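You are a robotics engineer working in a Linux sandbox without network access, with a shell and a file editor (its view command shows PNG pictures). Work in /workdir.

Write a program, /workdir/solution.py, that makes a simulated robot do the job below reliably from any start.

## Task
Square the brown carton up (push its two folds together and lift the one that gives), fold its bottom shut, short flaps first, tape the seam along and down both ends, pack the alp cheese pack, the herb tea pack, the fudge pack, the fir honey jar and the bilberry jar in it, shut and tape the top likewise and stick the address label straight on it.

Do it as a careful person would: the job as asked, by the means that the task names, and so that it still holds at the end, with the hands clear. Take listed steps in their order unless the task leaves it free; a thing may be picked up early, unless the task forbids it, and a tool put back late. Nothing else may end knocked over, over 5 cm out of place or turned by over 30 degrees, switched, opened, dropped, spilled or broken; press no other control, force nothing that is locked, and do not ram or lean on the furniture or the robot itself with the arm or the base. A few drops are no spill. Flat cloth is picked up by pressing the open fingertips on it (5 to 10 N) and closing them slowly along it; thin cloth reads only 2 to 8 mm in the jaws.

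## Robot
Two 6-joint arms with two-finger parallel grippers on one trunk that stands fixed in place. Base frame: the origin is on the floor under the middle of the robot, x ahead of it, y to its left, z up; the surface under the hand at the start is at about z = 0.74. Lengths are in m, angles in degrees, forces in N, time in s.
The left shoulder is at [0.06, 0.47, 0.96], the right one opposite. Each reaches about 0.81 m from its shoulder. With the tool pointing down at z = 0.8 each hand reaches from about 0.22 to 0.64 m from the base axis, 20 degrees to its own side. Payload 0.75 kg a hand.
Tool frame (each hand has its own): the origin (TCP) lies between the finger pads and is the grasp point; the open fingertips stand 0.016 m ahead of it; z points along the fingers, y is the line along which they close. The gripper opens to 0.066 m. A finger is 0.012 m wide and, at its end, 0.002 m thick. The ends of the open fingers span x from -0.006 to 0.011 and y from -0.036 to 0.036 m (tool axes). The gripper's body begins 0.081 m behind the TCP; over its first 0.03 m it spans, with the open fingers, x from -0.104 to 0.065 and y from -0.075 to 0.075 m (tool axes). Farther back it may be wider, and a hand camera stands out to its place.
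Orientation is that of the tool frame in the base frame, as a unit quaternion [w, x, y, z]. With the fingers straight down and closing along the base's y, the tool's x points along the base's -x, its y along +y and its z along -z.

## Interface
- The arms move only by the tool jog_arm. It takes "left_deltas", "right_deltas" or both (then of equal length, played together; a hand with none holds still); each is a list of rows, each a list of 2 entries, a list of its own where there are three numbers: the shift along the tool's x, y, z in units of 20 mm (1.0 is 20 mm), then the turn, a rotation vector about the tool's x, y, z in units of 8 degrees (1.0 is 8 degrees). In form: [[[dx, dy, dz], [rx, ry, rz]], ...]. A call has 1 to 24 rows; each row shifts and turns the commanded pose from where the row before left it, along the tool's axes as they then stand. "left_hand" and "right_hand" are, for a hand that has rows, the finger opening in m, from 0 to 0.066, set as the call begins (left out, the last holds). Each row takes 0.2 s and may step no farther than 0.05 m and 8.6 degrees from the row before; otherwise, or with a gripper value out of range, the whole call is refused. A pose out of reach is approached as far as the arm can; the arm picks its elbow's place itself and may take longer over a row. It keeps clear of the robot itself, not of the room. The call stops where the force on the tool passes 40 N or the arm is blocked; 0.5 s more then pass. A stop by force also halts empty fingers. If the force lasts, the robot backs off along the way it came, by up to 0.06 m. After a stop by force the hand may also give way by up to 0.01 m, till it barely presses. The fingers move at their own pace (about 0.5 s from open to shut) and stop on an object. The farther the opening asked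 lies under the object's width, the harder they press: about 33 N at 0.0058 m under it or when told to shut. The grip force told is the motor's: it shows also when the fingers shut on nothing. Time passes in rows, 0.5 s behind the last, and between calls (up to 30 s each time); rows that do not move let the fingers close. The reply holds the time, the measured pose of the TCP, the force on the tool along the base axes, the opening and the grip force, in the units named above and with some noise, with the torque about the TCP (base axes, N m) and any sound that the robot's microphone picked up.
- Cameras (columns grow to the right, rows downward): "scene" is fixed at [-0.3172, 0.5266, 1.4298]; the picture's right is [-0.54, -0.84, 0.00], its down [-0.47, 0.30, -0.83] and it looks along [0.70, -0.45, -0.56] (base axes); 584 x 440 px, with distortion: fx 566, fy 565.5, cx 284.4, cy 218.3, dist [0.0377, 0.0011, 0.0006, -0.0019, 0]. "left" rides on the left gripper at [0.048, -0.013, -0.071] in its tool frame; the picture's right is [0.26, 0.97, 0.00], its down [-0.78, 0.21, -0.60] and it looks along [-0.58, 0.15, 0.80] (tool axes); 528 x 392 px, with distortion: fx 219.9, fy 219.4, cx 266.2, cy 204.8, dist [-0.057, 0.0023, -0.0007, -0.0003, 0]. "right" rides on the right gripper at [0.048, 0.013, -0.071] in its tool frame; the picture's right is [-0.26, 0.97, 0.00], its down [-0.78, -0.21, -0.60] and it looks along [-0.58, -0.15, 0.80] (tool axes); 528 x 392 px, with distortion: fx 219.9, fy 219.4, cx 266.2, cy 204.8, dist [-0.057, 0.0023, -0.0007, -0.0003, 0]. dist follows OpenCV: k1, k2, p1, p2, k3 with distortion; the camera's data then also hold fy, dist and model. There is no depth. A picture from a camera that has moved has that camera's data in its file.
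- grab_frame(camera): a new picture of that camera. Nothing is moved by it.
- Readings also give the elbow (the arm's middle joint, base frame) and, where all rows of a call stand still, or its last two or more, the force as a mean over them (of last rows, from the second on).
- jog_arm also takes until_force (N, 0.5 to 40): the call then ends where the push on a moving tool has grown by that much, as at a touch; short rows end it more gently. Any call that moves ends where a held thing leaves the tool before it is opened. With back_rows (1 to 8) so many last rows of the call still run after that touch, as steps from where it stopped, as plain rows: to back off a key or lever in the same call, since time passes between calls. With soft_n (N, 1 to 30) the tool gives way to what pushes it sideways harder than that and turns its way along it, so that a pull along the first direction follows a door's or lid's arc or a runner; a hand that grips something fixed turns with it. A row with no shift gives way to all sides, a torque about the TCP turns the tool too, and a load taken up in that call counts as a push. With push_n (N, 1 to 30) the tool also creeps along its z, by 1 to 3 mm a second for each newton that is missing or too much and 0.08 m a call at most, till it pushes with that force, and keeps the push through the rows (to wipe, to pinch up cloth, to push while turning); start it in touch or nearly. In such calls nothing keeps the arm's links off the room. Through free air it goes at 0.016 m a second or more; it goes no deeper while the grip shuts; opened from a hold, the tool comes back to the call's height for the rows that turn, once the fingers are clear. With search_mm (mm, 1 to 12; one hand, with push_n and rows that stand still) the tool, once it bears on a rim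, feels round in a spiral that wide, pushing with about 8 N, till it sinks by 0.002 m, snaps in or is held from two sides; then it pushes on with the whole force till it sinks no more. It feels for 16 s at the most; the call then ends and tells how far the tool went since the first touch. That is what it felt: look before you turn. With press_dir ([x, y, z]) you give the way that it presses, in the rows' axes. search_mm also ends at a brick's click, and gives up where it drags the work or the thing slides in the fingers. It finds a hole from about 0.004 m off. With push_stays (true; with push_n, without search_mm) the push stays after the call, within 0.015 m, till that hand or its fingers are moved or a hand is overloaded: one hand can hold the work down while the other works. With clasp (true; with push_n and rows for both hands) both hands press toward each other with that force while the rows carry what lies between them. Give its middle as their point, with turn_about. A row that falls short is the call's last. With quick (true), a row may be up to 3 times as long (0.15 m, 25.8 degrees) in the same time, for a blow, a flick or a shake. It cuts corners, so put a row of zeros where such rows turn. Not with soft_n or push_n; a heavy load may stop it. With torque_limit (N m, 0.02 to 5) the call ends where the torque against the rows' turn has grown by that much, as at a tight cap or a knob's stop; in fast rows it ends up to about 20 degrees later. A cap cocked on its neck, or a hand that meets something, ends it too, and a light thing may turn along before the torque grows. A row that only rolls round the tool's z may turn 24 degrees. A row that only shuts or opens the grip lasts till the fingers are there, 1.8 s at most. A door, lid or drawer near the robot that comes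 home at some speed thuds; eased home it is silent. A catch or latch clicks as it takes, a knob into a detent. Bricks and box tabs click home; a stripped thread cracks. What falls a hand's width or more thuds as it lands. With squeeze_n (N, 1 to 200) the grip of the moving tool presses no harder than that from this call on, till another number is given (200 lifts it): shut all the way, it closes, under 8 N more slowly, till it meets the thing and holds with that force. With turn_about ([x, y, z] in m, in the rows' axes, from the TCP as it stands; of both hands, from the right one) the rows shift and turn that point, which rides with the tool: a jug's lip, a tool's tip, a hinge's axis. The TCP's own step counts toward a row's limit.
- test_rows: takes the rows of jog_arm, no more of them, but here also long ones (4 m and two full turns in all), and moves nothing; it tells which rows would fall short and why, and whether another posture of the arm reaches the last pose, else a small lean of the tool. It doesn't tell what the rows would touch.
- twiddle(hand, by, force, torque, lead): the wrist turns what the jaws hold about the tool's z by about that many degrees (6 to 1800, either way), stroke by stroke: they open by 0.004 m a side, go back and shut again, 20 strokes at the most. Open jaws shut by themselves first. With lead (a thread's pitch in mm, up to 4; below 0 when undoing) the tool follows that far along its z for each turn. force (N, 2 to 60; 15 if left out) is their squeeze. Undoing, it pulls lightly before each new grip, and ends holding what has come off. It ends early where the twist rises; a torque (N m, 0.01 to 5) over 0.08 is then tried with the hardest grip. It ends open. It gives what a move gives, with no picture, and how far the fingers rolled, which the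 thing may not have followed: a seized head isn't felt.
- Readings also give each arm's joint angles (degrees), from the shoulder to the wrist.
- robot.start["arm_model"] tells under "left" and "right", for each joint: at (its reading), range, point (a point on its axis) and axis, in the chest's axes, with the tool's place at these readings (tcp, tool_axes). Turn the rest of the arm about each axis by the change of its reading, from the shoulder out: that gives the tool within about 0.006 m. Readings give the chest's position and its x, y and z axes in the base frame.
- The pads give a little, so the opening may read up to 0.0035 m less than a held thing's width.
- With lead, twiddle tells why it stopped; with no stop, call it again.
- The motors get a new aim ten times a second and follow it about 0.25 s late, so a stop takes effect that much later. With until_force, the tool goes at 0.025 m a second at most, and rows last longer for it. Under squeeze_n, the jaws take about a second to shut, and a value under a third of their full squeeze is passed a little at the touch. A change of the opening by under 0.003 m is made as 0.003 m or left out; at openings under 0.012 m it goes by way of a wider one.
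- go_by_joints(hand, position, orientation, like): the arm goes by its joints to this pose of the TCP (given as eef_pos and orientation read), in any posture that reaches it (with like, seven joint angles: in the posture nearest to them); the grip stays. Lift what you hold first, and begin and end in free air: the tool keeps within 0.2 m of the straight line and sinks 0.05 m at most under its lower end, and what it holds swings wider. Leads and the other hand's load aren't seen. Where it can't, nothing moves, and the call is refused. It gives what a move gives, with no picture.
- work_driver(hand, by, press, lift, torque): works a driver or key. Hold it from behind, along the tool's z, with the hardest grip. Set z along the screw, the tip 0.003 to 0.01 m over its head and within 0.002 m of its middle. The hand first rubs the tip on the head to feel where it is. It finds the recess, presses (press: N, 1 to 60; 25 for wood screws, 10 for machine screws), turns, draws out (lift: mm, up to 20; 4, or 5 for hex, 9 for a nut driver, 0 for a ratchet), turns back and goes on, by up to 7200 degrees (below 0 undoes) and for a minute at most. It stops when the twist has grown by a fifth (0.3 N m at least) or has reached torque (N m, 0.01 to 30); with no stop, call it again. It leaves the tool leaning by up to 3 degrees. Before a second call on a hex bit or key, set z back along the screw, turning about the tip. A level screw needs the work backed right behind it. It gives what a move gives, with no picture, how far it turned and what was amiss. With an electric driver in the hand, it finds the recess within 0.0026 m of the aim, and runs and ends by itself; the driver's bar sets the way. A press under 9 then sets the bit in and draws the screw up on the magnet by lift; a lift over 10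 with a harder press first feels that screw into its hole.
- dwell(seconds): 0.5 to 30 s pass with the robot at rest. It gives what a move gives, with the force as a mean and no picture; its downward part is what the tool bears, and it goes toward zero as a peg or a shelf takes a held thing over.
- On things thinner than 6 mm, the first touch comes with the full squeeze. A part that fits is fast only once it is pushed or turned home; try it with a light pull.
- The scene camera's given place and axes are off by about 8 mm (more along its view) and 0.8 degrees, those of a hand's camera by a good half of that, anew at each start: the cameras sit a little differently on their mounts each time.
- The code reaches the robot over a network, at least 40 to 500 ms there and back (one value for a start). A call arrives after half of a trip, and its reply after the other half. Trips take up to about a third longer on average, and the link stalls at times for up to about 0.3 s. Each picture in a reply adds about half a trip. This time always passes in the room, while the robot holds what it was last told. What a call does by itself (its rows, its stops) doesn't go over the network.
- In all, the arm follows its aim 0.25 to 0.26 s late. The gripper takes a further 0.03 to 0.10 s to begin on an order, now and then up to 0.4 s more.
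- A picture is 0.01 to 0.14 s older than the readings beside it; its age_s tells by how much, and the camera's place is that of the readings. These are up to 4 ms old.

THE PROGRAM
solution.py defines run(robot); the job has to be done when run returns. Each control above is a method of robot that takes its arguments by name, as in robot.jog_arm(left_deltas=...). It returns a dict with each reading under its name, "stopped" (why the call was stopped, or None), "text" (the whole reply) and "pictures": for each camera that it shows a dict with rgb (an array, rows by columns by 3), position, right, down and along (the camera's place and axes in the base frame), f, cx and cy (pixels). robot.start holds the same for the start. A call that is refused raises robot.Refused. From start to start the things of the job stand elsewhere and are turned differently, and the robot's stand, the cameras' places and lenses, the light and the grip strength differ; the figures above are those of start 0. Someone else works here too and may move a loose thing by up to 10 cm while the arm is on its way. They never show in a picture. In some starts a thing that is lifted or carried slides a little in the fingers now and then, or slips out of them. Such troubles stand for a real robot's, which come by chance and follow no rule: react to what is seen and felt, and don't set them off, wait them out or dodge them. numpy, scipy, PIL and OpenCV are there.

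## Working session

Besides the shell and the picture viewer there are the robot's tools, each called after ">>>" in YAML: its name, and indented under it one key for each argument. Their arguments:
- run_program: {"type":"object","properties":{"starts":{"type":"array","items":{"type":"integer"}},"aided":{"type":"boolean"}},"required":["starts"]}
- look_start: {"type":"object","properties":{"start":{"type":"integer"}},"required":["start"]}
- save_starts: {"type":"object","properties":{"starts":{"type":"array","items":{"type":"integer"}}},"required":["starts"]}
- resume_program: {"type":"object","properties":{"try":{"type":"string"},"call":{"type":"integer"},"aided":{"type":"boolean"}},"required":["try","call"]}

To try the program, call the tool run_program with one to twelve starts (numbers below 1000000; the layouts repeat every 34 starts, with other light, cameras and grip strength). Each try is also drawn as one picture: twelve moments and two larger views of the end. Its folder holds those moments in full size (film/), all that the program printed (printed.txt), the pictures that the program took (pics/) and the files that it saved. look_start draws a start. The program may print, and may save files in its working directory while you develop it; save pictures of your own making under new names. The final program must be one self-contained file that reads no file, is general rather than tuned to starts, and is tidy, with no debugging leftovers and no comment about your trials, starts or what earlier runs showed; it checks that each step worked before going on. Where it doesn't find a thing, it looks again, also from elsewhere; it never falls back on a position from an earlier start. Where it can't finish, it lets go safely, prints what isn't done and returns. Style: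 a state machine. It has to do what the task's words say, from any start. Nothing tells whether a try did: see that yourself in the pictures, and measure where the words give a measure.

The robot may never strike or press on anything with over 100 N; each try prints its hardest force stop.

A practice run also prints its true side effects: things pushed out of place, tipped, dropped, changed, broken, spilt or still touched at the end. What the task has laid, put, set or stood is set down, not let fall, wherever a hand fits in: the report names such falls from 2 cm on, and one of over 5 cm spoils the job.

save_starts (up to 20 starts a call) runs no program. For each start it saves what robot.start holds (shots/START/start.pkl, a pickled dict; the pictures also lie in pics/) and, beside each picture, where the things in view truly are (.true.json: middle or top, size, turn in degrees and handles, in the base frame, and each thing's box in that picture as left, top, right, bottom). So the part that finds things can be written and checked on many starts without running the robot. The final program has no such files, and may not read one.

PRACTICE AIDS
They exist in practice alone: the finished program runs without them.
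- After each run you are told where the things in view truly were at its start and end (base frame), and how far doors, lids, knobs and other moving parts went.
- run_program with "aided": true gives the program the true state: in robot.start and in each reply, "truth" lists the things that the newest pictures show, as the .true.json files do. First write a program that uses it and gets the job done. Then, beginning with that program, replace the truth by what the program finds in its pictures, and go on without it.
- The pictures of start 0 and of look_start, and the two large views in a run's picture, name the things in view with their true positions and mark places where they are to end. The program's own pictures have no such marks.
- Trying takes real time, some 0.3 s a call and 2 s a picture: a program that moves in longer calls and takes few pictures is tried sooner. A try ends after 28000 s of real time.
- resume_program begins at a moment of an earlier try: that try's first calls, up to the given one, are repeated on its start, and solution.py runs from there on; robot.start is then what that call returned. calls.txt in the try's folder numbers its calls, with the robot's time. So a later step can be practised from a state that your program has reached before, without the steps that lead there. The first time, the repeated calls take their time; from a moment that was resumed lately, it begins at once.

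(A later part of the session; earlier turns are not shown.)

```bash
cd /workdir; cat src/p6_shut.py
```

```text
# ---------------------------------------------------------------- shutting and taping

FLAP_OPTIONS = list(itertools.product((0, -0.025, 0.025), (-0.1, 0.1, 0.35, 0.65), (-0.25, 0, 0.25, 0.5, 0.8), range(0, 360, 45)))
SHORT_DOWN = 85             # from this angle on a short flap lets the long ones pass over it
SHORT_LOW = 62              # from this one on it can be held down for them
LONG_OVER = 35              # from this angle on a long flap keeps the short ones down
LONG_DOWN = 45              # from this angle on the open hand comes down on both long flaps
SPRUNG = 52                 # where the long flaps spring back to
TOP_SWERVE = 0.008          # how far the roller is thrown aside as the push turns from the end to the top
SHUT = vec(89, SPRUNG, 89, SPRUNG), np.full(4, 90.0)        # the flaps before and after they are taped
TAPE_COURSE = {"far end": (np.linspace(vec(-END, 0, TOP - 0.016), vec(-END, 0, TOP - 0.036), 4), -X),
               "seam": (np.linspace(vec(-0.108, 0, TOP), vec(0.108, 0, TOP), 19), Z),
               "near end": (np.linspace(vec(END, 0, TOP - 0.016), vec(END, 0, TOP - 0.036), 4), X)}


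def fingertip_on(point, normal, axes):
    """The pose in which the shut fingertips just touch a board whose middle plane passes through a point."""
    return at_tip(point + (BOARD / 2 + np.abs(normal @ axes[:, :2]) @ (0.006, 0.002)) * normal, axes)


def long_stages(first, last):
    return [(angle, np.interp(angle, (-40, 0), (0.075, 0.055))) for angle in np.linspace(first - 4, last, 10)]


def push_side(stages):
    """1 where a flap is pushed from outside, -1 where it is pushed from inside."""
    return 1 if stages[-1][0] >= stages[0][0] else -1


def flap_dislike(along, out, aside, roll):
    return 4 * abs(along) + 0.5 * np.hypot(out, aside) + 0.3 * (roll % 90 > 0)


def wedge(across, aside, roll):
    """The open hand in the carton's frame, one fingertip on the far short flap, the other finger's back on the near one."""
    axes = axes_from(-Z - 0.58 * X + aside * Y, X - 0.58 * Z)
    return at_tip(vec(-0.051, across, HINGES[0] - 0.005) + OPEN / 2 * axes[:, 1], axes @ spin(Z, roll))


def gun_turns():
    """The poses in which the tape gun is turned before it is tilted. Tipped past upright, it would swing in the jaws."""
    return [pose((0.42, -0.33, 1.06), gun_grip((0, 0, yaw))[:3, :3]) for yaw in (-60, -118)]


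def stripe_contrast(view, frame, points, normal):
    """How much the hue differs from that on either side, at points on a face of the carton. NaN where they don't show."""
    across = vec(-0.042, -0.011, 0.011, 0.042) + vec(-0.008, 0, 0.008)[:, None]
    spots = carry(frame, points[:, None, None] + across[..., None] * Y)
    pixels, tones = view.pixels(within(view.frame(), spots)), view.tones()
    hues = np.stack([view.sample(tones[..., k], pixels) for k in (0, 1)], -1)
    facing = unit(view.frame()[:3, 3] - spots[:, 1, 1]) @ frame[:3, :3] @ normal > 0.3
    contrast = np.linalg.norm(hues[:, :, 1:3] - hues[:, :, ::3].mean(2, keepdims=True), axis=-1).min(2).max(1)
    return np.where(facing & (view.sample(view.open, pixels) > 0.9).all((1, 2)), contrast, np.nan)


class Shut(SetUp):
    """The steps that fold the flaps at the carton's upper end and tape them down."""

    swerve = 0.0            # how far beside the seam the roller is aimed, so that it runs on it

    def ways_to_push(self, arm, flap, stages):
        """The ranked ways for a hand to push a flap through stages: its angles, each with the radius that is pushed."""
        def way(*option):
            hands = self.finger_way(arm, flap, stages, *option)
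            return [shifted(hands[0], 0.04 * Z), *hands, shifted(hands[4], 0.05 * Z)]

        others = [block for k, block in enumerate(self.carton.panel_blocks[:8]) if k % 4 != flap]
        return self.ranked(arm, way, FLAP_OPTIONS, self.blocks(carton=False) + others, flap_dislike, gap=0)

    def push_flaps(self, pushes, force, hold, chosen=None):
        """Pushes two facing flaps at once, so that the pushes cancel, and holds them while their creases set.

        pushes holds the flap and its stages for each hand.
        """
        body = self.body

        def away(arm, stage):
            flap, stages = pushes[arm]
            return push_side(stages) * self.carton.normal(flap, stages[stage][0])

        chosen = chosen or self.choose_pair(*(self.ways_to_push(arm, *pushes[arm]) for arm in self.arms), (0, 0),
                                            lambda left, right: 25 * abs(left[0] - right[0]))
        ways = {arm: self.finger_way(arm, *pushes[arm], *option) for arm, option in chosen.items()}
        self.approach({arm: shifted(way[0], 0.015 * away(arm, 0)) for arm, way in ways.items()},
                      dict.fromkeys(ways, 0), dict.fromkeys(ways, 0.04 * Z), self.confirm_carton)
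        body.move({arm: way[:-2] for arm, way in ways.items()}, step=0.01, rest=0)
        body.move({arm: way[-2:] for arm, way in ways.items()}, step=0.01, rest=hold,
                  push={arm: -force * away(arm, -1) for arm in ways})
        say('held', true_box(), [((a.where - a.target)[:3, 3] * 1000).round() for a in self.arms])
        body.move({arm: way[-2:3:-1] for arm, way in ways.items()}, step=0.015, rest=0, push=dict.fromkeys(ways, 0 * Z))
        body.move({arm: shifted(arm.target, 0.05 * Z + 0.01 * away(arm, 4)) for arm in ways})

    def finger_way(self, arm, flap, stages, along, out, aside, roll):
        """The shut hand behind a flap at each stage, leaning outward and toward its own shoulder."""
        carton, side = self.carton, push_side(stages)
        outward, crease = carton.outward(flap), carton.outward(flap + 1)
        crease = crease * np.sign(crease @ (arm.shoulder - carton.frame[:3, 3]))

        def axes(angle):
            lean = out * np.interp(angle, (90, 140), (1, 0.6)) * outward + aside * np.interp(angle, (20, 95), (1, flap % 2)) * crease
            return axes_from(-Z - lean, carton.outward(roll / 90))

        return [fingertip_on(carton.on_flap(flap, angle, radius, along), side * carton.normal(flap, angle), axes(angle))
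                for angle, radius in stages]

    def push_short_flaps(self, deepest):
        stages = [(angle, np.interp(angle, (-20, 10, 90, 115), (0.075, 0.06, 0.06, 0.042)))
                  for angle in np.linspace(min(self.carton.upper[::2]) - 6, deepest, 10)]
        self.push_flaps({self.left: (0, stages), self.right: (2, stages)}, 2, 22)
        self.carton.upper[::2], self.carton.shear = 0.56 * deepest, 90
        self.measure_flaps(0, 2)

    def fold_short_flaps(self):
        """Folds them in far past level, since they spring back by two fifths. The goods limit that at the top."""
        self.measure_flaps(0, 2)
        for deepest in (137, 141) if self.upright else (155, 158, 158):
            if min(self.carton.upper[::2]) < (SHORT_LOW if self.upright else SHORT_DOWN):
                self.push_short_flaps(deepest)
        if min(self.carton.upper[::2]) < SHORT_LOW:
            raise Trouble("the short flaps don't stay down")

    def tuck(self):
        """Holds both short flaps down with the open left hand while the right one brings a long flap over them."""
        body, left, right = self.body, self.left, self.right
        frame, stages = self.carton.frame, long_stages(self.carton.upper[1], 84)

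        def way(*option):
            return [shifted(frame @ wedge(*option), up * Z) for up in [0.07] + [0] * (len(stages) + 1)]

        blocks = self.blocks(carton=False) + [replace(self.carton, upper=self.carton.upper - 15).panel_blocks[k] for k in (0, 3, 7)]
        blocks += [replace(self.carton, upper=np.full(4, angle)).panel_blocks[5] for angle in (30, 50, 70)]
        wedges = self.ranked(left, way, itertools.product((-0.033, -0.024), (-0.1, 0.05, 0.2, 0.35), ROLLS), blocks, gap=OPEN)
        chosen = self.choose_pair(wedges, self.ways_to_push(right, 1, stages), (OPEN, 0))
        self.approach({left: way(*chosen[left])[1]}, {left: OPEN}, {left: 0.07 * Z}, self.confirm_carton, 0.008)
        body.stay(left, rows=2, push={left: -3 * Z})
        self.carton.upper[::2] = 95
        self.push_flaps({right: (1, stages)}, 2, 10, {right: chosen[right]})
        body.move({left: shifted(left.target, 0.08 * Z)}, step=0.012, push={left: 0 * Z})
        self.carton.upper[:3] = 87, 48, 87
        self.measure_flaps(1, 3)
        if self.carton.upper[1] < LONG_OVER:
            raise Trouble("the long flap does not stay over the short ones", then="fold_short_flaps")

    def push_long_flaps(self):
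        """Folds both at once. Where one is ahead, the empty carton would give way, so that hand only backs its wall."""
        least, flaps = min(self.carton.upper[1::2]), {self.left: 3, self.right: 1}
        folded = [flap for flap in (1, 3) if self.upright or self.carton.upper[flap] < least + 12]
        self.push_flaps({arm: (flap, long_stages(least, 91) if flap in folded else [(0, -0.012)] * 10)
                         for arm, flap in flaps.items()}, 7 if len(folded) == 2 else 2, 12)
        self.carton.upper[folded] = SPRUNG

    def fold_long_flaps(self):
        self.measure_flaps(1, 3)
        if max(self.carton.upper[1::2]) < LONG_OVER:
            if self.upright:
                self.tuck()
            elif self.attempt:
                self.push_short_flaps(158)
        for _ in range(3):
            if min(self.carton.upper[1::2]) < LONG_DOWN:
                self.push_long_flaps()
                self.measure_flaps(1, 3)
            if max(self.carton.upper[1::2]) < LONG_OVER:
                break
        if min(self.carton.upper[1::2]) < LONG_DOWN:
            raise Trouble("the long flaps don't stay down")
        self.carton.upper[::2] = 89

    def hold_gun(self, held):
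        """Notes how the tape gun sits in the right hand, or that it has left it."""
        self.held = held
        self.right.hold(*() if held is None else (held, GUN_BALLS, GUN_WEIGHT, 96))
        self.right.push_point = FINGERTIP * Z if held is None else carry(held, ROLLER)

    def lose_gun(self):
        """Notes that the tape gun has slipped out of the hand, to be sought below it."""
        frame = self.right.where @ self.held
        self.gun.place = vec(*frame[:2, 3], azimuth(frame[:3, 0]))
        self.gun_slipped = True
        self.loose.append(self.gun)
        self.hold_gun(None)

    def gun_arc(self):
        """The hand's way up from the lying tape gun, round its nose while that still rests on the table."""
        arc = [shifted(gun_grip(self.gun.place), ahead * heading(self.gun.place[2]) + up * Z)
               for ahead, up in ((0, 0), (0.003, 0.03), (0.02, 0.09), (0.05, 0.15), (0.05, 0.25))]
        return arc[:2] + [self.right.drawn_in(hand) for hand in arc[2:]]

    def fetch_gun(self):
        """Lifts the tape gun in a light grip, so that it swings nose down, and then grips it hard."""
        if self.held is None:
            self.find_gun()
            if not self.in_reach(self.gun.place):
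                self.shift_gun(self.gun_place())
            self.take_gun(180)
            self.loose.remove(self.gun)
            self.hold_gun(gun_in_hand())
            self.body.move({self.right: self.gun_arc()[1:-1]}, step=0.015, rest=0, squeeze_n=14)
        self.body.move({self.right: self.gun_arc()[-1]}, step=0.015, rest=5)
        self.body.move({self.right: gun_turns()}, step=0.02, rest=0, squeeze_n=200)

    def return_gun(self):
        if self.held is None:
            return
        if self.upright:
            self.gun.place = self.gun_home
        right, arc = self.right, self.gun_arc()
        self.travel({right: gun_turns()[-1]})
        self.body.move({right: [gun_turns()[0], arc[-1]]}, step=0.02, rest=0)
        self.body.move({right: arc[-2::-1]}, step=0.01, rest=3)
        self.hold_gun(None)
        self.loose.append(self.gun)
        self.leave_gun()

    def check_tape(self):
        """Looks at the seam and at both ends. Tape that is missing or broken is laid afresh."""
        views = self.inspect(0.02, (1, 6, 1, 6), SHUT)
        frame = self.carton.frame
        for arm, flap in (self.left, 0), (self.right, 2):
            outward = self.carton.outward(flap)
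            views += self.look(frame[:3, 3] + END * outward + 0.035 * Z, 0.21,
                               {arm: azimuth(outward) - vec(48, 35, 20, 0)}, elevations=(28, 38))[:1]
        for name, (points, normal) in TAPE_COURSE.items():
            contrast = np.fmax.reduce([stripe_contrast(view, frame, points, normal) for view in views])
            say(name, (contrast * 100).round())
            if np.mean(contrast < 0.06) > 0.1:
                raise Trouble(f"there is not enough tape on the {name}", then="place_for_taping")
        return "peel_label" if self.upright else None

    def roller(self, along, up, tilt):
        """The right hand's pose for a stage of the roller."""
        aside = self.swerve - wrist_flex(tilt)
        return self.carton.frame @ shifted(roller_at(along, up, tilt), aside * Y) @ np.linalg.inv(self.held)

    def sight_gun(self):
        """Sees the tape gun and the carton together, so that the roller comes down right on the seam."""
        point, seam = carry(self.carton.frame, (-0.14, 0, 0.08)), azimuth(self.carton.frame[:3, 0])
        views = self.look(point, 0.3, {self.left: seam - vec(90, 75, 60)}, elevations=(40, 50, 60))
        views += self.look(point, 0.3, {self.left: seam - vec(20, 0, -15)}, elevations=(40, 50, 60))[:1]
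        self.find_carton(views, 0.006, 3, 1, (1, 4, 1, 4), SHUT if self.attempt else ())

        def held(values):
            return nudge(values[3:]) @ gun_in_hand(values[0], (values[1], 0, values[2]))

        fits = [fit(views, lambda values: placed(self.right.where @ held(values), GUN), "anything",
                    np.r_[GUN_DROOP + more, np.zeros(8)], (6, 0.012, 0.006, 0.002, 0.002, 0.002, 1, 1, 1), 0.03,
                    hiders=self.hiders(self.gun), creases=True) for more in (0, -9, 9, 18)]
        result = max(fits, key=lambda found: found.support)
        say('gun', result.values, round(result.support, 2), result.marks, true_gun(self))
        if result.support < 0.5:
            raise Trouble("the tape gun does not show in the hand", then="return_gun" if self.attempt else None)
        self.hold_gun(held(result.values))

    def sweep(self, stages):
        """The balls that the right arm fills as the roller goes through some stages."""
        centres, radii = self.right.balls(self.right.joints([self.roller(*stage) for stage in stages])[0])
        return centres.reshape(1, -1, 3), np.tile(radii, len(stages))

    def press_down(self, hands, gap, force, other):
        """The left hand comes down on the carton's top in the easiest of some poses, given in the carton's frame."""
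        left, frame = self.left, self.carton.frame
        goal = frame @ self.choose(left, lambda hand: [shifted(frame @ hand, 0.06 * Z), frame @ hand], zip(hands),
                                   self.blocks(carton=False), gap=gap, other=other)[0]
        self.approach({left: shifted(goal, 0.008 * Z)}, {left: gap}, {left: 0.06 * Z}, step=0.01)
        self.body.move({left: shifted(goal, 0.003 * Z)}, rows=4, rest=2, push={left: -force * Z})

    def lift_left(self):
        left = self.left
        self.body.move({left: shifted(left.where, 0.02 * Z) @ pose(-0.04 * Z)}, step=0.01, push={left: 0 * Z})

    def roll(self, stages, force, step=0.006, rest=1):
        """Leads the roller through stages (along, up, tilt), pushing along and up with the two forces given.

        Tells how far along and up it has got.
        """
        right, axes = self.right, self.carton.frame[:3, :3]
        self.body.move({right: [self.roller(*stage) for stage in stages]}, step=step, turn=3, rest=rest,
                       push={right: axes @ (force[0], 0, force[1])})
        along, aside, up = within(self.carton.frame, carry(right.where, right.push_point))
        self.swerve = np.clip(self.swerve - 0.5 * (aside + wrist_flex(stages[-1][2])), -0.015, 0.015)
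        say(np.round(stages[-1], 3), self.body.reply.get('heard') or '', self.snap('scene') and true_gun(self))
        return along, up - TOP

    def round_edge(self, stages, force, passed):
        """Moves the pressed roller on by small steps till it rolls round an edge. Tells whether that was felt."""
        return any(passed(*self.roll([stage], force, rest=0)) for stage in stages)

    def tape(self):
        """Holds the long flaps down and draws the tape up the far end, along the seam and down the near end."""
        if self.held is None:
            return "fetch_gun"
        self.swerve = 0.0
        self.travel({self.right: self.roller(-WALL - 0.04, -0.02, 0)})
        self.sight_gun()
        if self.taping_costs([self.carton.frame])[0] > 1.2:
            raise Trouble("the carton has got out of the tape gun's reach", then="return_gun")
        self.press_down([at_tip(vec(0.08, 0, TOP), axes_from(-Z - lean * X, Y) @ spin(Z, roll))
                         for lean in (0.55, 0.4) for roll in ROLLS], OPEN, 8, self.sweep([(-0.045, ROLLER_RADIUS, 8)]))
        try:
            self.lay_tape()
        except Trouble:
            self.tear_off()
            raise
        self.lift_left()

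    def tear_off(self):
        """Takes the tape gun up and away while the left hand still holds the carton, which cuts the tape."""
        right = self.right
        outward = unit((carry(right.where, right.push_point) - self.carton.frame[:3, 3]) * (1, 1, 0))
        self.body.move({right: [right.drawn_in(shifted(right.where, 0.015 * outward + up * Z)) for up in (0.015, 0.07, 0.13)]},
                       step=0.012, push={right: 0 * Z})

    def lay_tape(self):
        body, right, wall, top = self.body, self.right, WALL, ROLLER_RADIUS
        self.roll([(-wall - 0.012, -LEG - 0.004, -3)], (0, 0), 0.012)
        body.trim(right, tolerance=0.003)
        self.roll([(-wall, -LEG + 0.012, -3)], (6, 0), 0.003, 2)
        pressed, _ = self.roll([(-wall, -0.008, 0)], (6, 0))
        if not self.round_edge([(-wall + 1.5 * max(up - 0.008, 0), up, 0) for up in np.arange(-0.002, 0.03, 0.0025)], (6, 0),
                               lambda along, _: along > pressed + 0.01):
            raise Trouble("the roller does not get round the carton's edge")
        self.carton.upper[:] = 90
        self.swerve -= TOP_SWERVE
        self.roll([(-0.075, top, 6)], (0, -8), 0.012)
        self.roll([(-0.04, top, 8)], (0, -8))
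        self.lift_left()
        self.press_down([at_tip(vec(0, -0.066, TOP), leaning(lean, toward) @ spin(Z, roll))
                         for lean, toward in ((42, -65), (48, -75)) for roll in ROLLS], 0, 5,
                        self.sweep([(-0.04, top, 8), (0.02, top, 20), (0.07, top, 32)]))
        for along, tilt in (0.02, 20), (0.07, 34):
            self.roll([(along, top, tilt)], (0, -8))
        _, level = self.roll([(0.115, top, 54)], (0, -8))
        self.round_edge([(along, top, 58) for along in np.arange(0.12, 0.156, 0.004)], (0, -7.5), lambda _, up: up < level - 0.008)
        for up in -0.012, -0.025, -0.04, -LEG:
            self.roll([(wall, up, 63)], (-5, 0), 0.005)
        self.roll([(wall + 0.012, -LEG, 63)], (0, 0), 0.004, 0)
        self.roll([(wall + 0.03, -0.04, 52), (wall + 0.04, -0.01, 40)], (0, 0), 0.008)
        self.roll([(wall + 0.035, 0.02, 32), (wall + 0.02, 0.05, 25), (wall - 0.01, 0.08, 20)], (0, 0), 0.012)
```

```bash
cd /workdir; cat src/p4_cell.py
```

```text
# ---------------------------------------------------------------- the workplace

# Joint angles from which either hand's camera looks over its half of the table.
SURVEY = vec((90, 14, 128, -104, 63, -80), (81, -3, 118, -69, 50, -117), (73, 2, 128, -50, 52, 11),
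             (70, 0, 114, -16, 56, 21), (15, 0, 106, 6, 97, 0), (11, 2, 107, -22, 80, -89),
             (25, 38, 62, 15, 105, -79), (38, 29, 54, 31, 87, 115), (14, 25, 84, 57, 78, 101),
             (8, 25, 107, 83, 65, 94), (0, 19, 83, 33, 86, 72))
UNSEEN = [Block.spanning((-1, -1, 0), (1, 1, 0.85)), Block.spanning((0.57, -0.35, 0), (1, 0.35, 0.95)),
          Block.spanning((0.63, -0.35, 0), (1, 0.35, 1.07))]
RESTING = vec(15, -15, 110, 0, 85, 15)


class Cell:
    """The robot and what it knows about the things on its table."""

    def __init__(self, robot):
        self.robot = robot
        self.body = Body(robot)
        self.left, self.right = self.arms = self.body.arms
        self.cameras = {name: Camera(name, arm) for name, arm in
                        (("left", self.left), ("right", self.right), ("scene", None))}
        self.fields = {arm: View(self.cameras[arm.name], robot.start["pictures"][arm.name], [arm], [OPEN]) for arm in self.arms}
        self.goods, self.gun, self.label = goods(), tape_gun(), address_label()
        self.loose = []             # the things that stand on the table
        self.fixed = UNSEEN
        self.edge = self.flat = self.carton = None
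        self.attempt = 0            # how often the step in hand has failed
        self.held = None            # the tape gun's frame in that of the right hand, while that holds it

    def blocks(self, *but, carton=True):
        """What the arms have to keep clear of."""
        things = [block for thing in self.loose if thing not in but for block in thing.blocks]
        if carton and self.carton:
            things += self.carton.blocks
        elif carton and self.flat is not None:
            things.append(Block.spanning((-0.142, -0.205, 0), (0.142, 0.205, 0.013), on_table(*self.flat)))
        return self.fixed + things

    def hiders(self, sought=None):
        """What may stand between a camera and a thing, or else the carton."""
        shapes = [placed(thing.frame, cuboid(thing.low, thing.high) if thing is self.label else thing.shape)
                  for thing in self.loose if thing is not sought]
        if self.held is not None and sought is not self.gun:
            shapes.append(placed(self.right.where @ self.held, GUN))
        if sought and self.carton:
            shapes.append(self.carton.shape)
        return np.concatenate(shapes) if shapes else ()

    def travel(self, goals, gaps=None):
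        self.body.travel(goals, self.blocks(), gaps)

    def snap(self, *names):
        gaps = [self.body.opening(arm) for arm in self.arms]
        return [View(self.cameras[name], self.robot.grab_frame(camera=name)["pictures"][name], self.arms, gaps)
                for name in names]

    def rate(self, arm, ways, blocks, gap=None, touching=True, other=None):
        """For ways (lists of tool poses): a cost that grows as reach or room run short, and their joint angles."""
        ways = np.asarray(ways)
        q, margins = arm.joints(ways.reshape(-1, 4, 4))
        q, margins = q.reshape(len(ways), -1, 6), margins.reshape(len(ways), -1).min(1)
        swing = np.abs(np.diff(q, axis=1, prepend=q[:, :1])).max((1, 2))
        fine = (margins > 0) & (swing < 60)
        room = np.full(len(ways), -1.0)
        if fine.any():
            room[fine] = arm.clearance(q[fine].reshape(-1, 6), blocks, other, gap, touching).reshape(fine.sum(), -1).min(1)
        costs = np.maximum(1 - margins / 12, 0) ** 2 + 2 * np.maximum(1 - room / 0.016, 0) ** 2
        for posture in arm.shunned:
            costs += 2 * np.maximum(1 - np.linalg.norm((q - posture) * JOINT_LEVER, axis=-1).min(1) / 0.08, 0)
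        return np.where(fine & (room > -0.004), costs, np.inf), q

    def ranked(self, arm, way, options, blocks, dislike=lambda *option: 0, **conditions):
        """The options for which the arm can follow way(*option), the easiest first: cost, option, joint angles."""
        options = list(options)
        rated = zip(*self.rate(arm, [way(*option) for option in options], blocks, **conditions), options) if options else []
        ways = [(cost + dislike(*option) + 0.3 * np.linalg.norm((q[0] - arm.aim) * JOINT_LEVER), option, q)
                for cost, q, option in rated if np.isfinite(cost)]
        ways = sorted((entry for entry in ways if np.isfinite(entry[0])), key=lambda entry: entry[0])
        if not ways:
            raise NoWay(f"the {arm.name} arm has no way to get there")
        return ways

    def choose(self, *arguments, **conditions):
        return self.ranked(*arguments, **conditions)[0][1]

    def choose_pair(self, lefts, rights, gaps, dislike=lambda left, right: 0):
        """Of the ranked options of both arms, the easiest two with which they keep clear of each other."""
        pairs = sorted(((a[0] + b[0] + dislike(a[1], b[1]), a, b) for a in lefts[:150] for b in rights[:300]),
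                       key=lambda pair: pair[0])
        best, least = None, np.inf
        for cost, left, right in pairs[:4000]:
            if cost > least:
                break
            apart = self.left.apart(left[2], self.right.balls(right[2], gaps[1]), gaps[0]).min()
            cost += 3 * max(1 - apart / 0.03, 0) ** 2
            if apart > 0.005 and cost < least:
                best, least = {self.left: left[1], self.right: right[1]}, cost
        if not best:
            raise Trouble("the hands would be in each other's way")
        say(best.values(), round(least, 2))
        return best

    def vantage(self, arm, point, distance, azimuths, elevations=(40, 50, 60), other=None, sights=()):
        """A tool pose from which the hand's camera sees a point, and as many further sights as it can."""
        field = self.fields[arm]

        def way(toward, elevation, roll, farther, nod):
            ray = -cos(elevation) * heading(toward) - sin(elevation) * Z
            sight = axes_from(vec(-nod, -0.26 * nod * arm.mirror, 0.97), Y)
            axes = axes_from(ray, heading(toward + 90)) @ spin(Z, roll) @ sight.T
            return [pose(point - distance * farther * ray - axes @ field.mount[:3, 3], axes)]

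        def dislike(*option):
            shown = field.shows(within(way(*option)[0] @ field.mount, np.vstack([point, *sights])))
            return option[3] / 2 + 4 * np.mean(~shown)

        options = itertools.product(azimuths, elevations, range(0, 360, 45), (1, 1.2), (0.25, 0.42) if len(sights) else (0.25,))
        return way(*self.choose(arm, way, options, self.blocks(), dislike, gap=OPEN, touching=False, other=other))[0]

    def look(self, point, distance, azimuths, **options):
        """Pictures of a point from the scene camera and from the hands given, each from one of its azimuths."""
        goals, other = {}, None
        for arm in self.arms:
            if arm not in azimuths:
                other = arm.balls(arm.aim)
        for arm, choices in azimuths.items():
            goals[arm] = self.vantage(arm, point, distance, choices, other=other, **options)
            other = arm.balls(arm.joints(goals[arm])[0], OPEN)
        self.travel(goals, {arm: OPEN for arm in goals})
        return self.snap(*(arm.name for arm in goals), "scene")

    def look_round(self, point, distance=0.33, **options):
        """Pictures of a point from either side. After trouble they are taken from elsewhere."""
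        sides = vec(*((60, 80, 100, 120, 140), (110, 125, 140), (50, 65, 80, 95), (70, 90, 110, 130))[self.attempt])
        return self.look(point, distance + 0.012 * self.attempt,
                         {arm: -arm.mirror * sides for arm in self.arms if not len(arm.load)}, **options)

    def survey(self):
        """Looks over the whole table, learns the errors of arms and cameras, and finds everything."""
        views = []
        for k, q in enumerate(SURVEY + (0, 1, -1, 2)[self.attempt] * vec(4, 0, 0, 0, 0, 20)):
            self.travel({arm: q for arm in self.arms}, {arm: OPEN for arm in self.arms})
            views += self.snap("left", "right", *["scene"] * (k == 5))
        for camera in self.cameras.values():
            balance(camera, views)
        *guess, score = spot(views, "card", "card", FLAT, range(-50, 51, 5), 0.03)
        result = calibrate(views, list(self.cameras.values()), guess)
        if score < 0.3 or result.support < 0.4:
            raise Trouble("the flat carton was not found")
        for arm in self.arms:
            arm.aim = arm.read + arm.offsets
        self.flat, self.edge = result.values[:3], table_edge(views)
        leaflet = leaflet_block(views, self.flat[0] + 0.1)
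        self.loose = []
        for thing in self.goods[::-1] + [self.gun, self.label]:
            free = (GRID[..., 0] > self.edge) & (leaflet.distance(GRID + TABLE * Z) > 0.01)
            for block in self.blocks()[len(self.fixed):]:
                free &= block.distance(GRID + (TABLE + 0.005) * Z) > 0.012
            side = np.sign(GRID[..., 1] - self.flat[1]) == (-1 if thing is self.gun or thing is self.label else 1)
            if not (thing.find(views, free & side) or thing.find(views, free)):
                raise Trouble(f"the {thing.name} was not found")
            self.loose.append(thing)
        self.fixed = [leaflet]

    def find_lying(self):
        """Finds the carton as it lies on one of its walls, flat or opened by any angle."""
        centre = self.carton.frame[:3, 3] if self.carton else on_table(*self.flat)[:3, 3]
        views, best = self.look_round(centre, 0.36), 0.5
        for shear in ([self.carton.shear] if self.carton else []) + [0, 6, 20, 45, 70]:
            if shear:
                guess = Carton(lying((*centre[:2], self.flat[2]), shear), shear).sought(views)
                carton, result = guess.found(views, self.hiders(), 0.015, 6, 8, 1)
                carton, result = carton.found(views, self.hiders(), 0.008, 3, 4, 1)
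                carton, flat = carton if carton.shear > 8 else None, flat_of(carton)
            else:
                *guess, _ = spot(views, "card", "card", FLAT, self.flat[2] + np.arange(-40, 41, 5), 0.03, near(centre, 0.25))
                result = fit(views, lambda values: placed(on_table(*values), FLAT), "card", guess, (0.02, 0.02, 5), 0.025,
                             hiders=self.hiders())
                carton, flat = None, result.values
                say('flat', flat, round(result.support, 2))
            if result.support > best:
                best, self.carton, self.flat = result.support, carton, flat
            if best > 0.75:
                break
        if best == 0.5:
            raise Trouble("the carton was not found")

    def find_carton(self, views, shift=0.015, turn=6, shear=3, flaps=3, uppers=()):
        """Brings what is known of the opened carton up to date, given how far it may be off and how its flaps may stand."""
        guesses = [replace(self.carton, upper=upper) for upper in uppers] or [self.carton]
        fits = [guess.found(views, self.hiders(), shift, turn, shear, flaps) for guess in guesses]
        for wide in True, False:
            carton, result = max(fits, key=lambda pair: pair[1].support)
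            if result.support < 0.75:
                fits.append((self.carton.sought(views) if wide else carton).found(views, self.hiders(), 0.015, 6, shear, flaps))
        carton, result = max(fits, key=lambda pair: pair[1].support)
        if result.support < 0.52:
            raise Trouble("the carton does not show where it should be")
        self.carton = carton

    def likeliest(self, guesses):
        """Of some named guesses at how the carton stands, the one that a fresh look bears out best."""
        views = self.look_round(vec(*self.carton.frame[:2, 3], TABLE + 0.1), 0.4)
        fits = [(name, *guess.sought(views).found(views, self.hiders(), 0.015, 6, 8, 5)) for name, guess in guesses]
        name, carton, result = max(fits, key=lambda entry: entry[2].support)
        if result.support < 0.55:
            raise Trouble("the carton does not stand or lie in a way that can be worked with")
        return name, carton

    def inspect(self, shift=0.012, flaps=6, uppers=()):
        """Looks at the standing carton from both sides."""
        views = self.look_round(self.carton.frame[:3, 3] + 0.04 * Z, sights=self.carton.rims)
        self.find_carton(views, shift, 400 * shift, 4, flaps, uppers)
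        return views

    def measure_flaps(self, *flaps):
        """Looks at the standing carton and seeks some of its flaps, which may have come to rest at any angle."""
        views = self.inspect(0.02, (5, 8, 5, 8))
        for flap in flaps:
            self.carton.upper[flap] = self.carton.flap_angle(views, flap, np.arange(-64, 75 if flap % 2 else 110, 3))
        say('flaps', self.carton.upper)
        self.find_carton(views, 0.005, 2, 2, (0, 8, 0, 8))

    def confirm(self, name, shape, colour, thing=None):
        """Checks, from where the hands are, that a thing still is where it was seen."""
        result = fit(self.snap("left", "right", "scene"), lambda values: placed(pose((*values, 0)), shape), colour,
                     (0, 0), (0.003, 0.003), 0.012, hiders=self.hiders(thing))
        say('confirm', name, result.values, round(result.support, 2), result.marks)
        if result.marks > 20 and result.support < 0.3:
            raise Trouble(f"the {name} has been moved")

    def find_thing(self, thing, distance=0.22, arm=None):
        """Takes a close look at a thing, and a wider one if it has been moved."""
        arm = arm or (self.left if thing.place[1] > 0 else self.right)
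        for radius, farther in (0.02, 1), (0.14, 1.5), (0.3, 1.7):
            centre = thing.block.frame[:3, 3]
            toward = azimuth(arm.shoulder - centre)
            views = self.look(centre, distance * farther, {arm: toward + vec(-40, 0, 40)}, elevations=(65, 80))
            if farther > 1:
                views += self.look(centre, distance * farther, {arm: toward + vec(-100, 100)})
            region = near(thing.place, radius) & (GRID[..., 0] > self.edge)
            for other in self.loose:
                if other is not thing and other.colour == thing.colour:
                    region &= other.block.distance(GRID + (TABLE + 0.01) * Z) > 0
            if thing.find(views[:1] if farther == 1 else views, region, self.hiders(thing)):
                return self.find_thing(thing, distance, arm) if farther > 1 else None
        raise Trouble(f"the {thing.name} was not found")

    def confirm_carton(self):
        self.confirm("carton", self.carton.shape if self.carton else placed(on_table(*self.flat), FLAT), "card")

    def confirm_thing(self, thing):
        self.confirm(thing.name, placed(thing.frame, thing.shape), thing.outline, thing)

    def approach(self, goals, gaps, backs, check=None, step=0.015):
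        """Travels to points short of the goals by the given shifts, makes a last check, then goes straight in."""
        self.travel({arm: shifted(goal, backs[arm]) for arm, goal in goals.items()}, gaps)
        if check:
            check()
        self.body.trim(*goals, tolerance=0.003)
        self.body.move(goals, step=step)
```

```bash
cd /workdir; cat src/p7_pack.py
```

```text
# ---------------------------------------------------------------- turning over and packing

CLASP = 13
TURNING = vec(0.37, -0.03, 0.97)
FLOOR = -HINGES[0] + BOARD / 2
# Where the goods go: along and across the seam, their turn, and tilts of the hand that are easy there.
# They stand staggered, which leaves room for the fingers.
SLOTS = {"alp cheese pack": (-0.066, -0.024, 0, (-30, -18, 18, 30)), "herb tea pack": (0.07, -0.031, 90, (-24, -12, 0, 12)),
         "fudge pack": (0.006, 0.034, 90, (-18, -6, 6)), "fir honey jar": (-0.062, 0.044, 0, (-30, -18, 18)),
         "bilberry jar": (0.07, 0.05, 0, (-30, -12, 12))}
TILTS = range(-36, 37, 6)
SPLAYED = -46               # where the top flaps rest once they are bent outward
PACKING = Carton(on_table(*TOP_PLACE) @ pose(SITTING * Z), upper=np.full(4, float(SPLAYED)))


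def clasping(frame, arm, pitch, height, back, swing, roll):
    """The open hand with one of the carton's upright corners between its fingertips."""
    slant = (52 if arm.name == "left" else 45) + swing
    outward, across = heading(-slant), heading(90 - slant)
    point = vec(END, -SIDE, height) + (back - OPEN / 2 * sin(2 * slant)) * outward + OPEN / 2 * cos(2 * slant) * across
    axes = spin(across, pitch) @ axes_from(-outward, -across) @ spin(Z, roll)
    return frame @ pose(axes=spin(Z, 90 + 90 * arm.mirror)) @ at_tip(point, axes)


def diagonal(frame):
    """The direction from the corner that the right hand clasps to that of the left."""
    return frame[:3, :3] @ unit(vec(END, -SIDE, 0))


def gripping(thing, turn, tilt, lean=0):
    """The hand across a thing, in that thing's frame. It tilts along the thing and leans across it."""
    return pose((thing.high[2] - 0.011) * Z, spin(Z, turn) @ spin(Y, tilt) @ spin(X, lean) @ DOWN) @ pose(-0.009 * Z)


def taking(thing, place, *grip):
    """The hand over a thing at a place on the table, and round it."""
    return [shifted(on_table(*place) @ gripping(thing, *grip), up * Z) for up in (0.06, 0)]


def turns_of(thing):
    """The turns that leave a thing's outline as it is."""
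    return (0, 180) if len(thing.yaws) > 1 else range(0, 360, 15)


class Pack(Shut):
    """The steps from the taped bottom to the filled carton."""

    turned = None           # the carton as it is to stand once it is turned over
    packed = 0              # how many of the goods are in it
    taken = None            # the thing in the left hand
    slant = 0, 0            # how the hand tilts and leans over it

    def lead_clasped(self, legs, height):
        """Clasps two corners of the carton, leads it along some legs and lets go.

        Each leg is a list of the carton's frames, each with the share of its full slope that a hand has there.
        """
        body, stages = self.body, [stage for leg in legs for stage in leg]

        def hand(arm, stage, pitch, *option, back=0.0):
            return clasping(stage[0], arm, pitch * stage[1], height, back, *option)

        def ranking(arm):
            return self.ranked(arm, lambda *option: [hand(arm, stages[0], *option, back=0.05)]
                               + [hand(arm, stage, *option) for stage in stages] + [hand(arm, stages[-1], *option, back=0.05)],
                               itertools.product((35, 22, 48), (0, -8, 8), ROLLS),
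                               self.blocks(carton=False), lambda pitch, swing, _: abs(pitch - 35) / 50 + abs(swing) / 20, gap=OPEN)

        def hands(leg, back=0.0):
            return {arm: [hand(arm, stage, *option, back=back) for stage in leg] for arm, option in chosen.items()}

        def squeeze(stage, force):
            return {arm: arm.mirror * force * diagonal(stage[0]) for arm in self.arms}

        chosen = self.choose_pair(*map(ranking, self.arms), (OPEN, OPEN), lambda left, right: abs(left[0] - right[0]) / 50)
        starts = {arm: way[0] for arm, way in hands(stages[:1], 0.02).items()}
        self.approach(starts, dict.fromkeys(starts, OPEN), {arm: -0.04 * start[:3, 2] for arm, start in starts.items()},
                      self.confirm_carton)
        body.move(hands(stages[:1]), rows=8, rest=2, push=squeeze(stages[0], CLASP))
        for leg in legs:
            slack = sum((arm.where - arm.target)[:3, 3] @ unit(arm.push) for arm in self.arms)
            say('slack', round(slack, 4), true_box())
            if slack > 0.014:
                raise Trouble("the carton is not between the hands")
            body.move(hands(leg), step=0.015, turn=5, push=squeeze(leg[-1], CLASP))
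        body.move(hands(stages[-1:], 0.005), rows=6, push=squeeze(stages[-1], 0))
        body.move(hands(stages[-1:], 0.05), step=0.015)

    def place_for_taping(self):
        """Slides the carton back to its place, should it have got out of the tape gun's reach."""
        self.inspect(0.02, (1, 6, 1, 6), SHUT)
        start, goal = self.carton.frame, self.work_place()
        now, there = self.taping_costs([start, goal])
        say('taping costs', round(now, 2), round(there, 2))
        if now < max(0.7, there + 0.25):
            return
        frames = between(shifted(start, 0.004 * Z), shifted(goal, 0.004 * Z), np.linspace(0, 1, 5))
        self.lead_clasped([[(start, -1)] + [(frame, -1) for frame in frames] + [(shifted(goal, -0.003 * Z), -1)]], 0.015)
        self.carton.frame = goal
        self.inspect(0.02, (1, 6, 1, 6))

    def turning_place(self):
        """A point on the table round which the carton can turn without meeting anything."""
        points = vec(*itertools.product(np.arange(35, 45) / 100, np.arange(-10, 9) / 100, [TABLE + 0.005]))
        clear = np.min([block.distance(points) for block in self.blocks(carton=False)], 0) - np.hypot(END, SIDE)
        return points[np.argmin(np.linalg.norm(points[:, :2] - (0.37, -0.02), axis=1) + 3 * np.maximum(0.025 - clear, 0)
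                                + 9 * np.maximum(self.edge + 0.08 - points[:, 0], 0)), :2]

    def turn_over(self):
        """Lifts the carton by two opposite corners and turns it about the line between them."""
        self.inspect(0.02, 2)
        start, end = self.carton.frame, vec(*self.turning_place(), TABLE + SITTING)
        middle, yaw = TURNING + (end - TURNING) * (0.6, 0.6, 0), 90 - azimuth(diagonal(start))
        rising = [(pose(start[:3, 3] + (middle - start[:3, 3]) * (k * k, k * k, k), spin(Z, yaw * k * k) @ start[:3, :3]), k / 2 - 1)
                  for k in np.linspace(0, 1, 5)]
        turning = [(pose(middle, spin(Y, angle) @ rising[-1][0][:3, :3]), -cos(angle) / 2) for angle in range(15, 181, 15)]
        axes = turning[-1][0][:3, :3]
        sinking = [(pose(end + (middle - end) * (k * k, k * k, k) - 0.002 * Z, axes), 1 - k / 2) for k in (0.7, 0.4, 0.1, 0)]
        self.turned = Carton(pose(end, axes @ spin(X, 180)), lower=np.full(4, 90.0))
        self.lead_clasped([rising[:2], rising[2:], turning, sinking], -0.02)
        self.carton = self.turned
        self.inspect(0.02)
        self.upright, self.turned = True, None

    def find_turned(self):
        """After a mishap, finds out which way up the carton stands, and names the state to go on with."""
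        centre = self.carton.frame[:2, 3]
        guesses = [("turn_over", Carton(on_table(*centre, yaw) @ pose(STANDING * Z), upper=np.full(4, 90.0))) for yaw in (90, 150)]
        guesses += [("align", self.turned)] if self.turned else []
        state, self.carton = self.likeliest(guesses)
        self.upright = state == "align"
        return state

    def align(self):
        """Draws the open carton round by a flap, to where it is to be packed and taped."""
        for _ in range(3):
            self.inspect(0.02)
            start, goal = self.carton.frame, self.work_place()
            if np.linalg.norm((start - goal)[:2, 3]) < 0.012 and abs(turn_between(start, goal)[2]) < 5:
                return
            turned = pose(start[:3, 3] + 0.3 * (goal - start)[:3, 3], goal[:3, :3])
            self.carry_carton([start, *between(shifted(start, 0.002 * Z), shifted(turned, 0.002 * Z), np.linspace(0, 1, 6)), goal, goal])
            self.carton.frame = goal
        raise Trouble("the carton does not stay where it is put")

    def splay(self):
        """Bends the top flaps outward, out of the hand's way."""
        if self.attempt:
            self.measure_flaps(0, 1, 2, 3)
        for first, flaps in (1, {self.left: 3, self.right: 1}), (0, {self.left: 0, self.right: 2}):
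            angles = self.carton.upper[first::2]
            if max(angles) > -30:
                stages = [(angle, 0.068) for angle in np.linspace(max(angles) + 4, -88, 10)]
                self.push_flaps({arm: (flap, stages) for arm, flap in flaps.items()}, 1, 10)
                self.carton.upper[first::2] = SPLAYED
        self.measure_flaps(0, 1, 2, 3)
        if max(self.carton.upper) > -30:
            raise Trouble("a flap still stands in the way")

    def slot(self, thing, turn=0, skew=0):
        """The frame in which a thing is let go in the carton. It may be skewed, to stand on one edge."""
        along, across, yaw, _ = SLOTS[thing.name]
        rest = pose((along, across, FLOOR + 0.02 + thing.high[1] * abs(sin(skew))), spin(Z, yaw + turn) @ spin(X, skew))
        return self.carton.frame @ rest @ pose(-0.02 * Z)

    def ways_in(self, thing, *slant):
        """The ranked ways to put a thing into its slot. The flaps give way, so they count as splayed farther."""
        def way(turn, skew):
            return [shifted(self.slot(thing, turn, skew) @ gripping(thing, 0, *slant), up * Z) for up in (0.125, 0.05, 0.004)]

        blocks = replace(self.carton, upper=self.carton.upper - 15).panel_blocks[:8]
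        blocks += [Block.spanning(other.low, other.high, self.slot(other)) for other in self.goods[:self.packed]]
        return self.ranked(self.left, way, itertools.product(turns_of(thing), (0, -6, 6, -12, 12)), blocks,
                           lambda _, skew: abs(skew) / 30, gap=2 * thing.high[1] + 0.008, touching=self.taken is thing)

    def taking_cost(self, thing, place):
        """How hard it will be to take a thing from a place, once the open carton stands ready."""
        blocks = self.blocks(thing, carton=False) + [Block(block.frame, block.half + 0.008) for block in PACKING.blocks]
        ways = [taking(thing, place, turn, tilt) for turn in turns_of(thing) for tilt in SLOTS[thing.name][3]]
        return self.rate(self.left, ways, blocks, gap=OPEN, touching=self.taken is thing)[0].min()

    def take(self, thing, slants, dislike):
        """Takes up a thing with the left hand, at the easiest of some slants."""
        body, left = self.body, self.left
        carton = replace(self.carton, upper=self.carton.upper - 15).blocks if self.carton else []
        grip = self.choose(left, lambda *grip: taking(thing, thing.place, *grip),
                           [(turn, *slant) for turn in turns_of(thing) for slant in slants], self.blocks(thing, carton=False) + carton,
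                           lambda _, *slant: dislike(*slant), gap=OPEN, touching=False)
        say(thing.name, grip)
        above, goal = taking(thing, thing.place, *grip)
        self.approach({left: goal}, {left: OPEN}, {left: 0.06 * Z}, lambda: self.confirm_thing(thing), 0.012)
        body.grip(left, 0, squeeze_n=thing.squeeze)
        body.stay(left, rows=3)
        self.slant = grip[1:]
        self.hold_thing(thing)
        self.check_grip()
        body.move({left: shifted(above, 0.02 * Z)}, step=0.012)

    def put_aside(self):
        """Sets the thing in the left hand down on the table, at the nearest free place from which it is easy to take."""
        body, left, thing = self.body, self.left, self.taken
        blocks = self.blocks()
        points = [vec(x, y, TABLE + 0.005) for x in np.arange(max(self.edge + 0.07, 0.28), 0.56, 0.025)
                  for y in np.arange(0.22, 0.53, 0.025)]
        clear = {tuple(point[:2]): room(point, blocks) for point in points}
        points = sorted(clear, key=lambda point: np.linalg.norm(point - left.tip[:2]) + 8 * max(0.11 - clear[point], 0))
        places = [(*point, yaw) for point in points[:40] if clear[point] > 0.06 for yaw in range(0, 360, 30)]
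        place = self.choose(left, lambda *place: taking(thing, place, 0, *self.slant), places, blocks,
                            lambda *place: 4 * self.taking_cost(thing, place) + points.index(place[:2]) / 60,
                            gap=OPEN, touching=True)
        above, goal = taking(thing, place, 0, *self.slant)
        say('aside', thing.name, np.round(place, 2), self.taking_cost(thing, place))
        self.approach({left: shifted(goal, 0.003 * Z)}, {}, {left: 0.06 * Z}, self.check_grip, 0.008)
        self.check_grip()
        body.grip(left, OPEN, squeeze_n=200)
        thing.place = vec(*place)
        self.loose.append(thing)
        self.hold_thing(None)
        body.move({left: above})

    def shift_thing(self, thing):
        self.take(thing, list(itertools.product(range(-42, 43, 6), (0, -8, 8, -16, 16))),
                  lambda tilt, lean: abs(tilt) / 60 + abs(lean) / 20)
        self.put_aside()

    def gather(self):
        """While the table is still flat, moves the goods that would be hard to take once the open carton stands there."""
        if self.taken:
            self.put_aside()
        for thing in self.goods:
            if self.taking_cost(thing, thing.place) > 1.3 and self.attempt < 3:
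                self.find_thing(thing, arm=self.left)
                self.shift_thing(thing)

    def pick(self):
        """Takes up the next of the goods at a tilt that also suits its slot. Failing that, it is moved to a better place."""
        thing = self.goods[self.packed]
        if self.taken:
            return
        self.find_thing(thing, arm=self.left)
        costs = {}
        for tilt in TILTS:
            with suppress(Trouble):
                costs[tilt, 0] = self.ways_in(thing, tilt)[0][0]
        try:
            self.take(thing, costs, lambda tilt, _: costs[tilt, 0] + abs(tilt) / 100)
        except NoWay:
            self.shift_thing(thing)
            raise

    def hold_thing(self, thing):
        """Notes that the left hand holds a thing, or nothing any more."""
        self.taken = thing
        if thing is None:
            return self.left.hold()
        held, reach = np.linalg.inv(gripping(thing, 0, *self.slant)), thing.high[0] - thing.high[1]
        self.left.hold(held, vec(*[(x, 0, thing.high[2] / 2, 0.031) for x in (-reach, 0, reach)]), 1.5, 40)
        self.loose.remove(thing)

    def holds_thing(self):
        return abs(self.body.opening(self.left) - 2 * self.taken.high[1] + 0.001) < 0.005

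    def check_grip(self):
        if not self.holds_thing():
            raise Trouble(f"the {self.taken.name} is not in the hand")

    def lose_thing(self):
        """Notes that the thing has slipped out of the hand, to be sought below it."""
        self.taken.place[:2] = self.left.tip[:2]
        self.loose.append(self.taken)
        self.hold_thing(None)

    def put(self):
        """Sets the thing in the left hand down in its slot."""
        body, left, thing = self.body, self.left, self.taken
        if thing is None:
            return self.after_packing()
        self.check_grip()
        self.inspect(flaps=3)
        self.travel({self.right: RESTING})
        goal = shifted(self.slot(thing, *self.ways_in(thing, *self.slant)[0][1]) @ gripping(thing, 0, *self.slant), 0.004 * Z)
        self.approach({left: shifted(goal, 0.062 * Z)}, {}, {left: 0.06 * Z}, self.confirm_carton)
        self.check_grip()
        body.trim(left)
        body.move({left: goal}, step=0.008, rest=2)
        say('lag', ((left.where - left.target)[:3, 3] * 1000).round(), body.force(left))
        if (left.where - left.target)[2, 3] > 0.009:
            raise Trouble(f"the {thing.name} does not go down into its slot")
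        self.check_grip()
        body.grip(left, 2 * thing.high[1] + 0.008, squeeze_n=200)
        self.hold_thing(None)
        self.packed += 1
        body.move({left: [shifted(goal, 0.11 * Z), left.drawn_in(shifted(goal, 0.15 * Z))]}, step=0.015)
        say('put', thing.name, true_thing(self, thing))
        return self.after_packing()

    def after_packing(self):
        return "pick" if self.packed < len(self.goods) else "fold_short_flaps"
```

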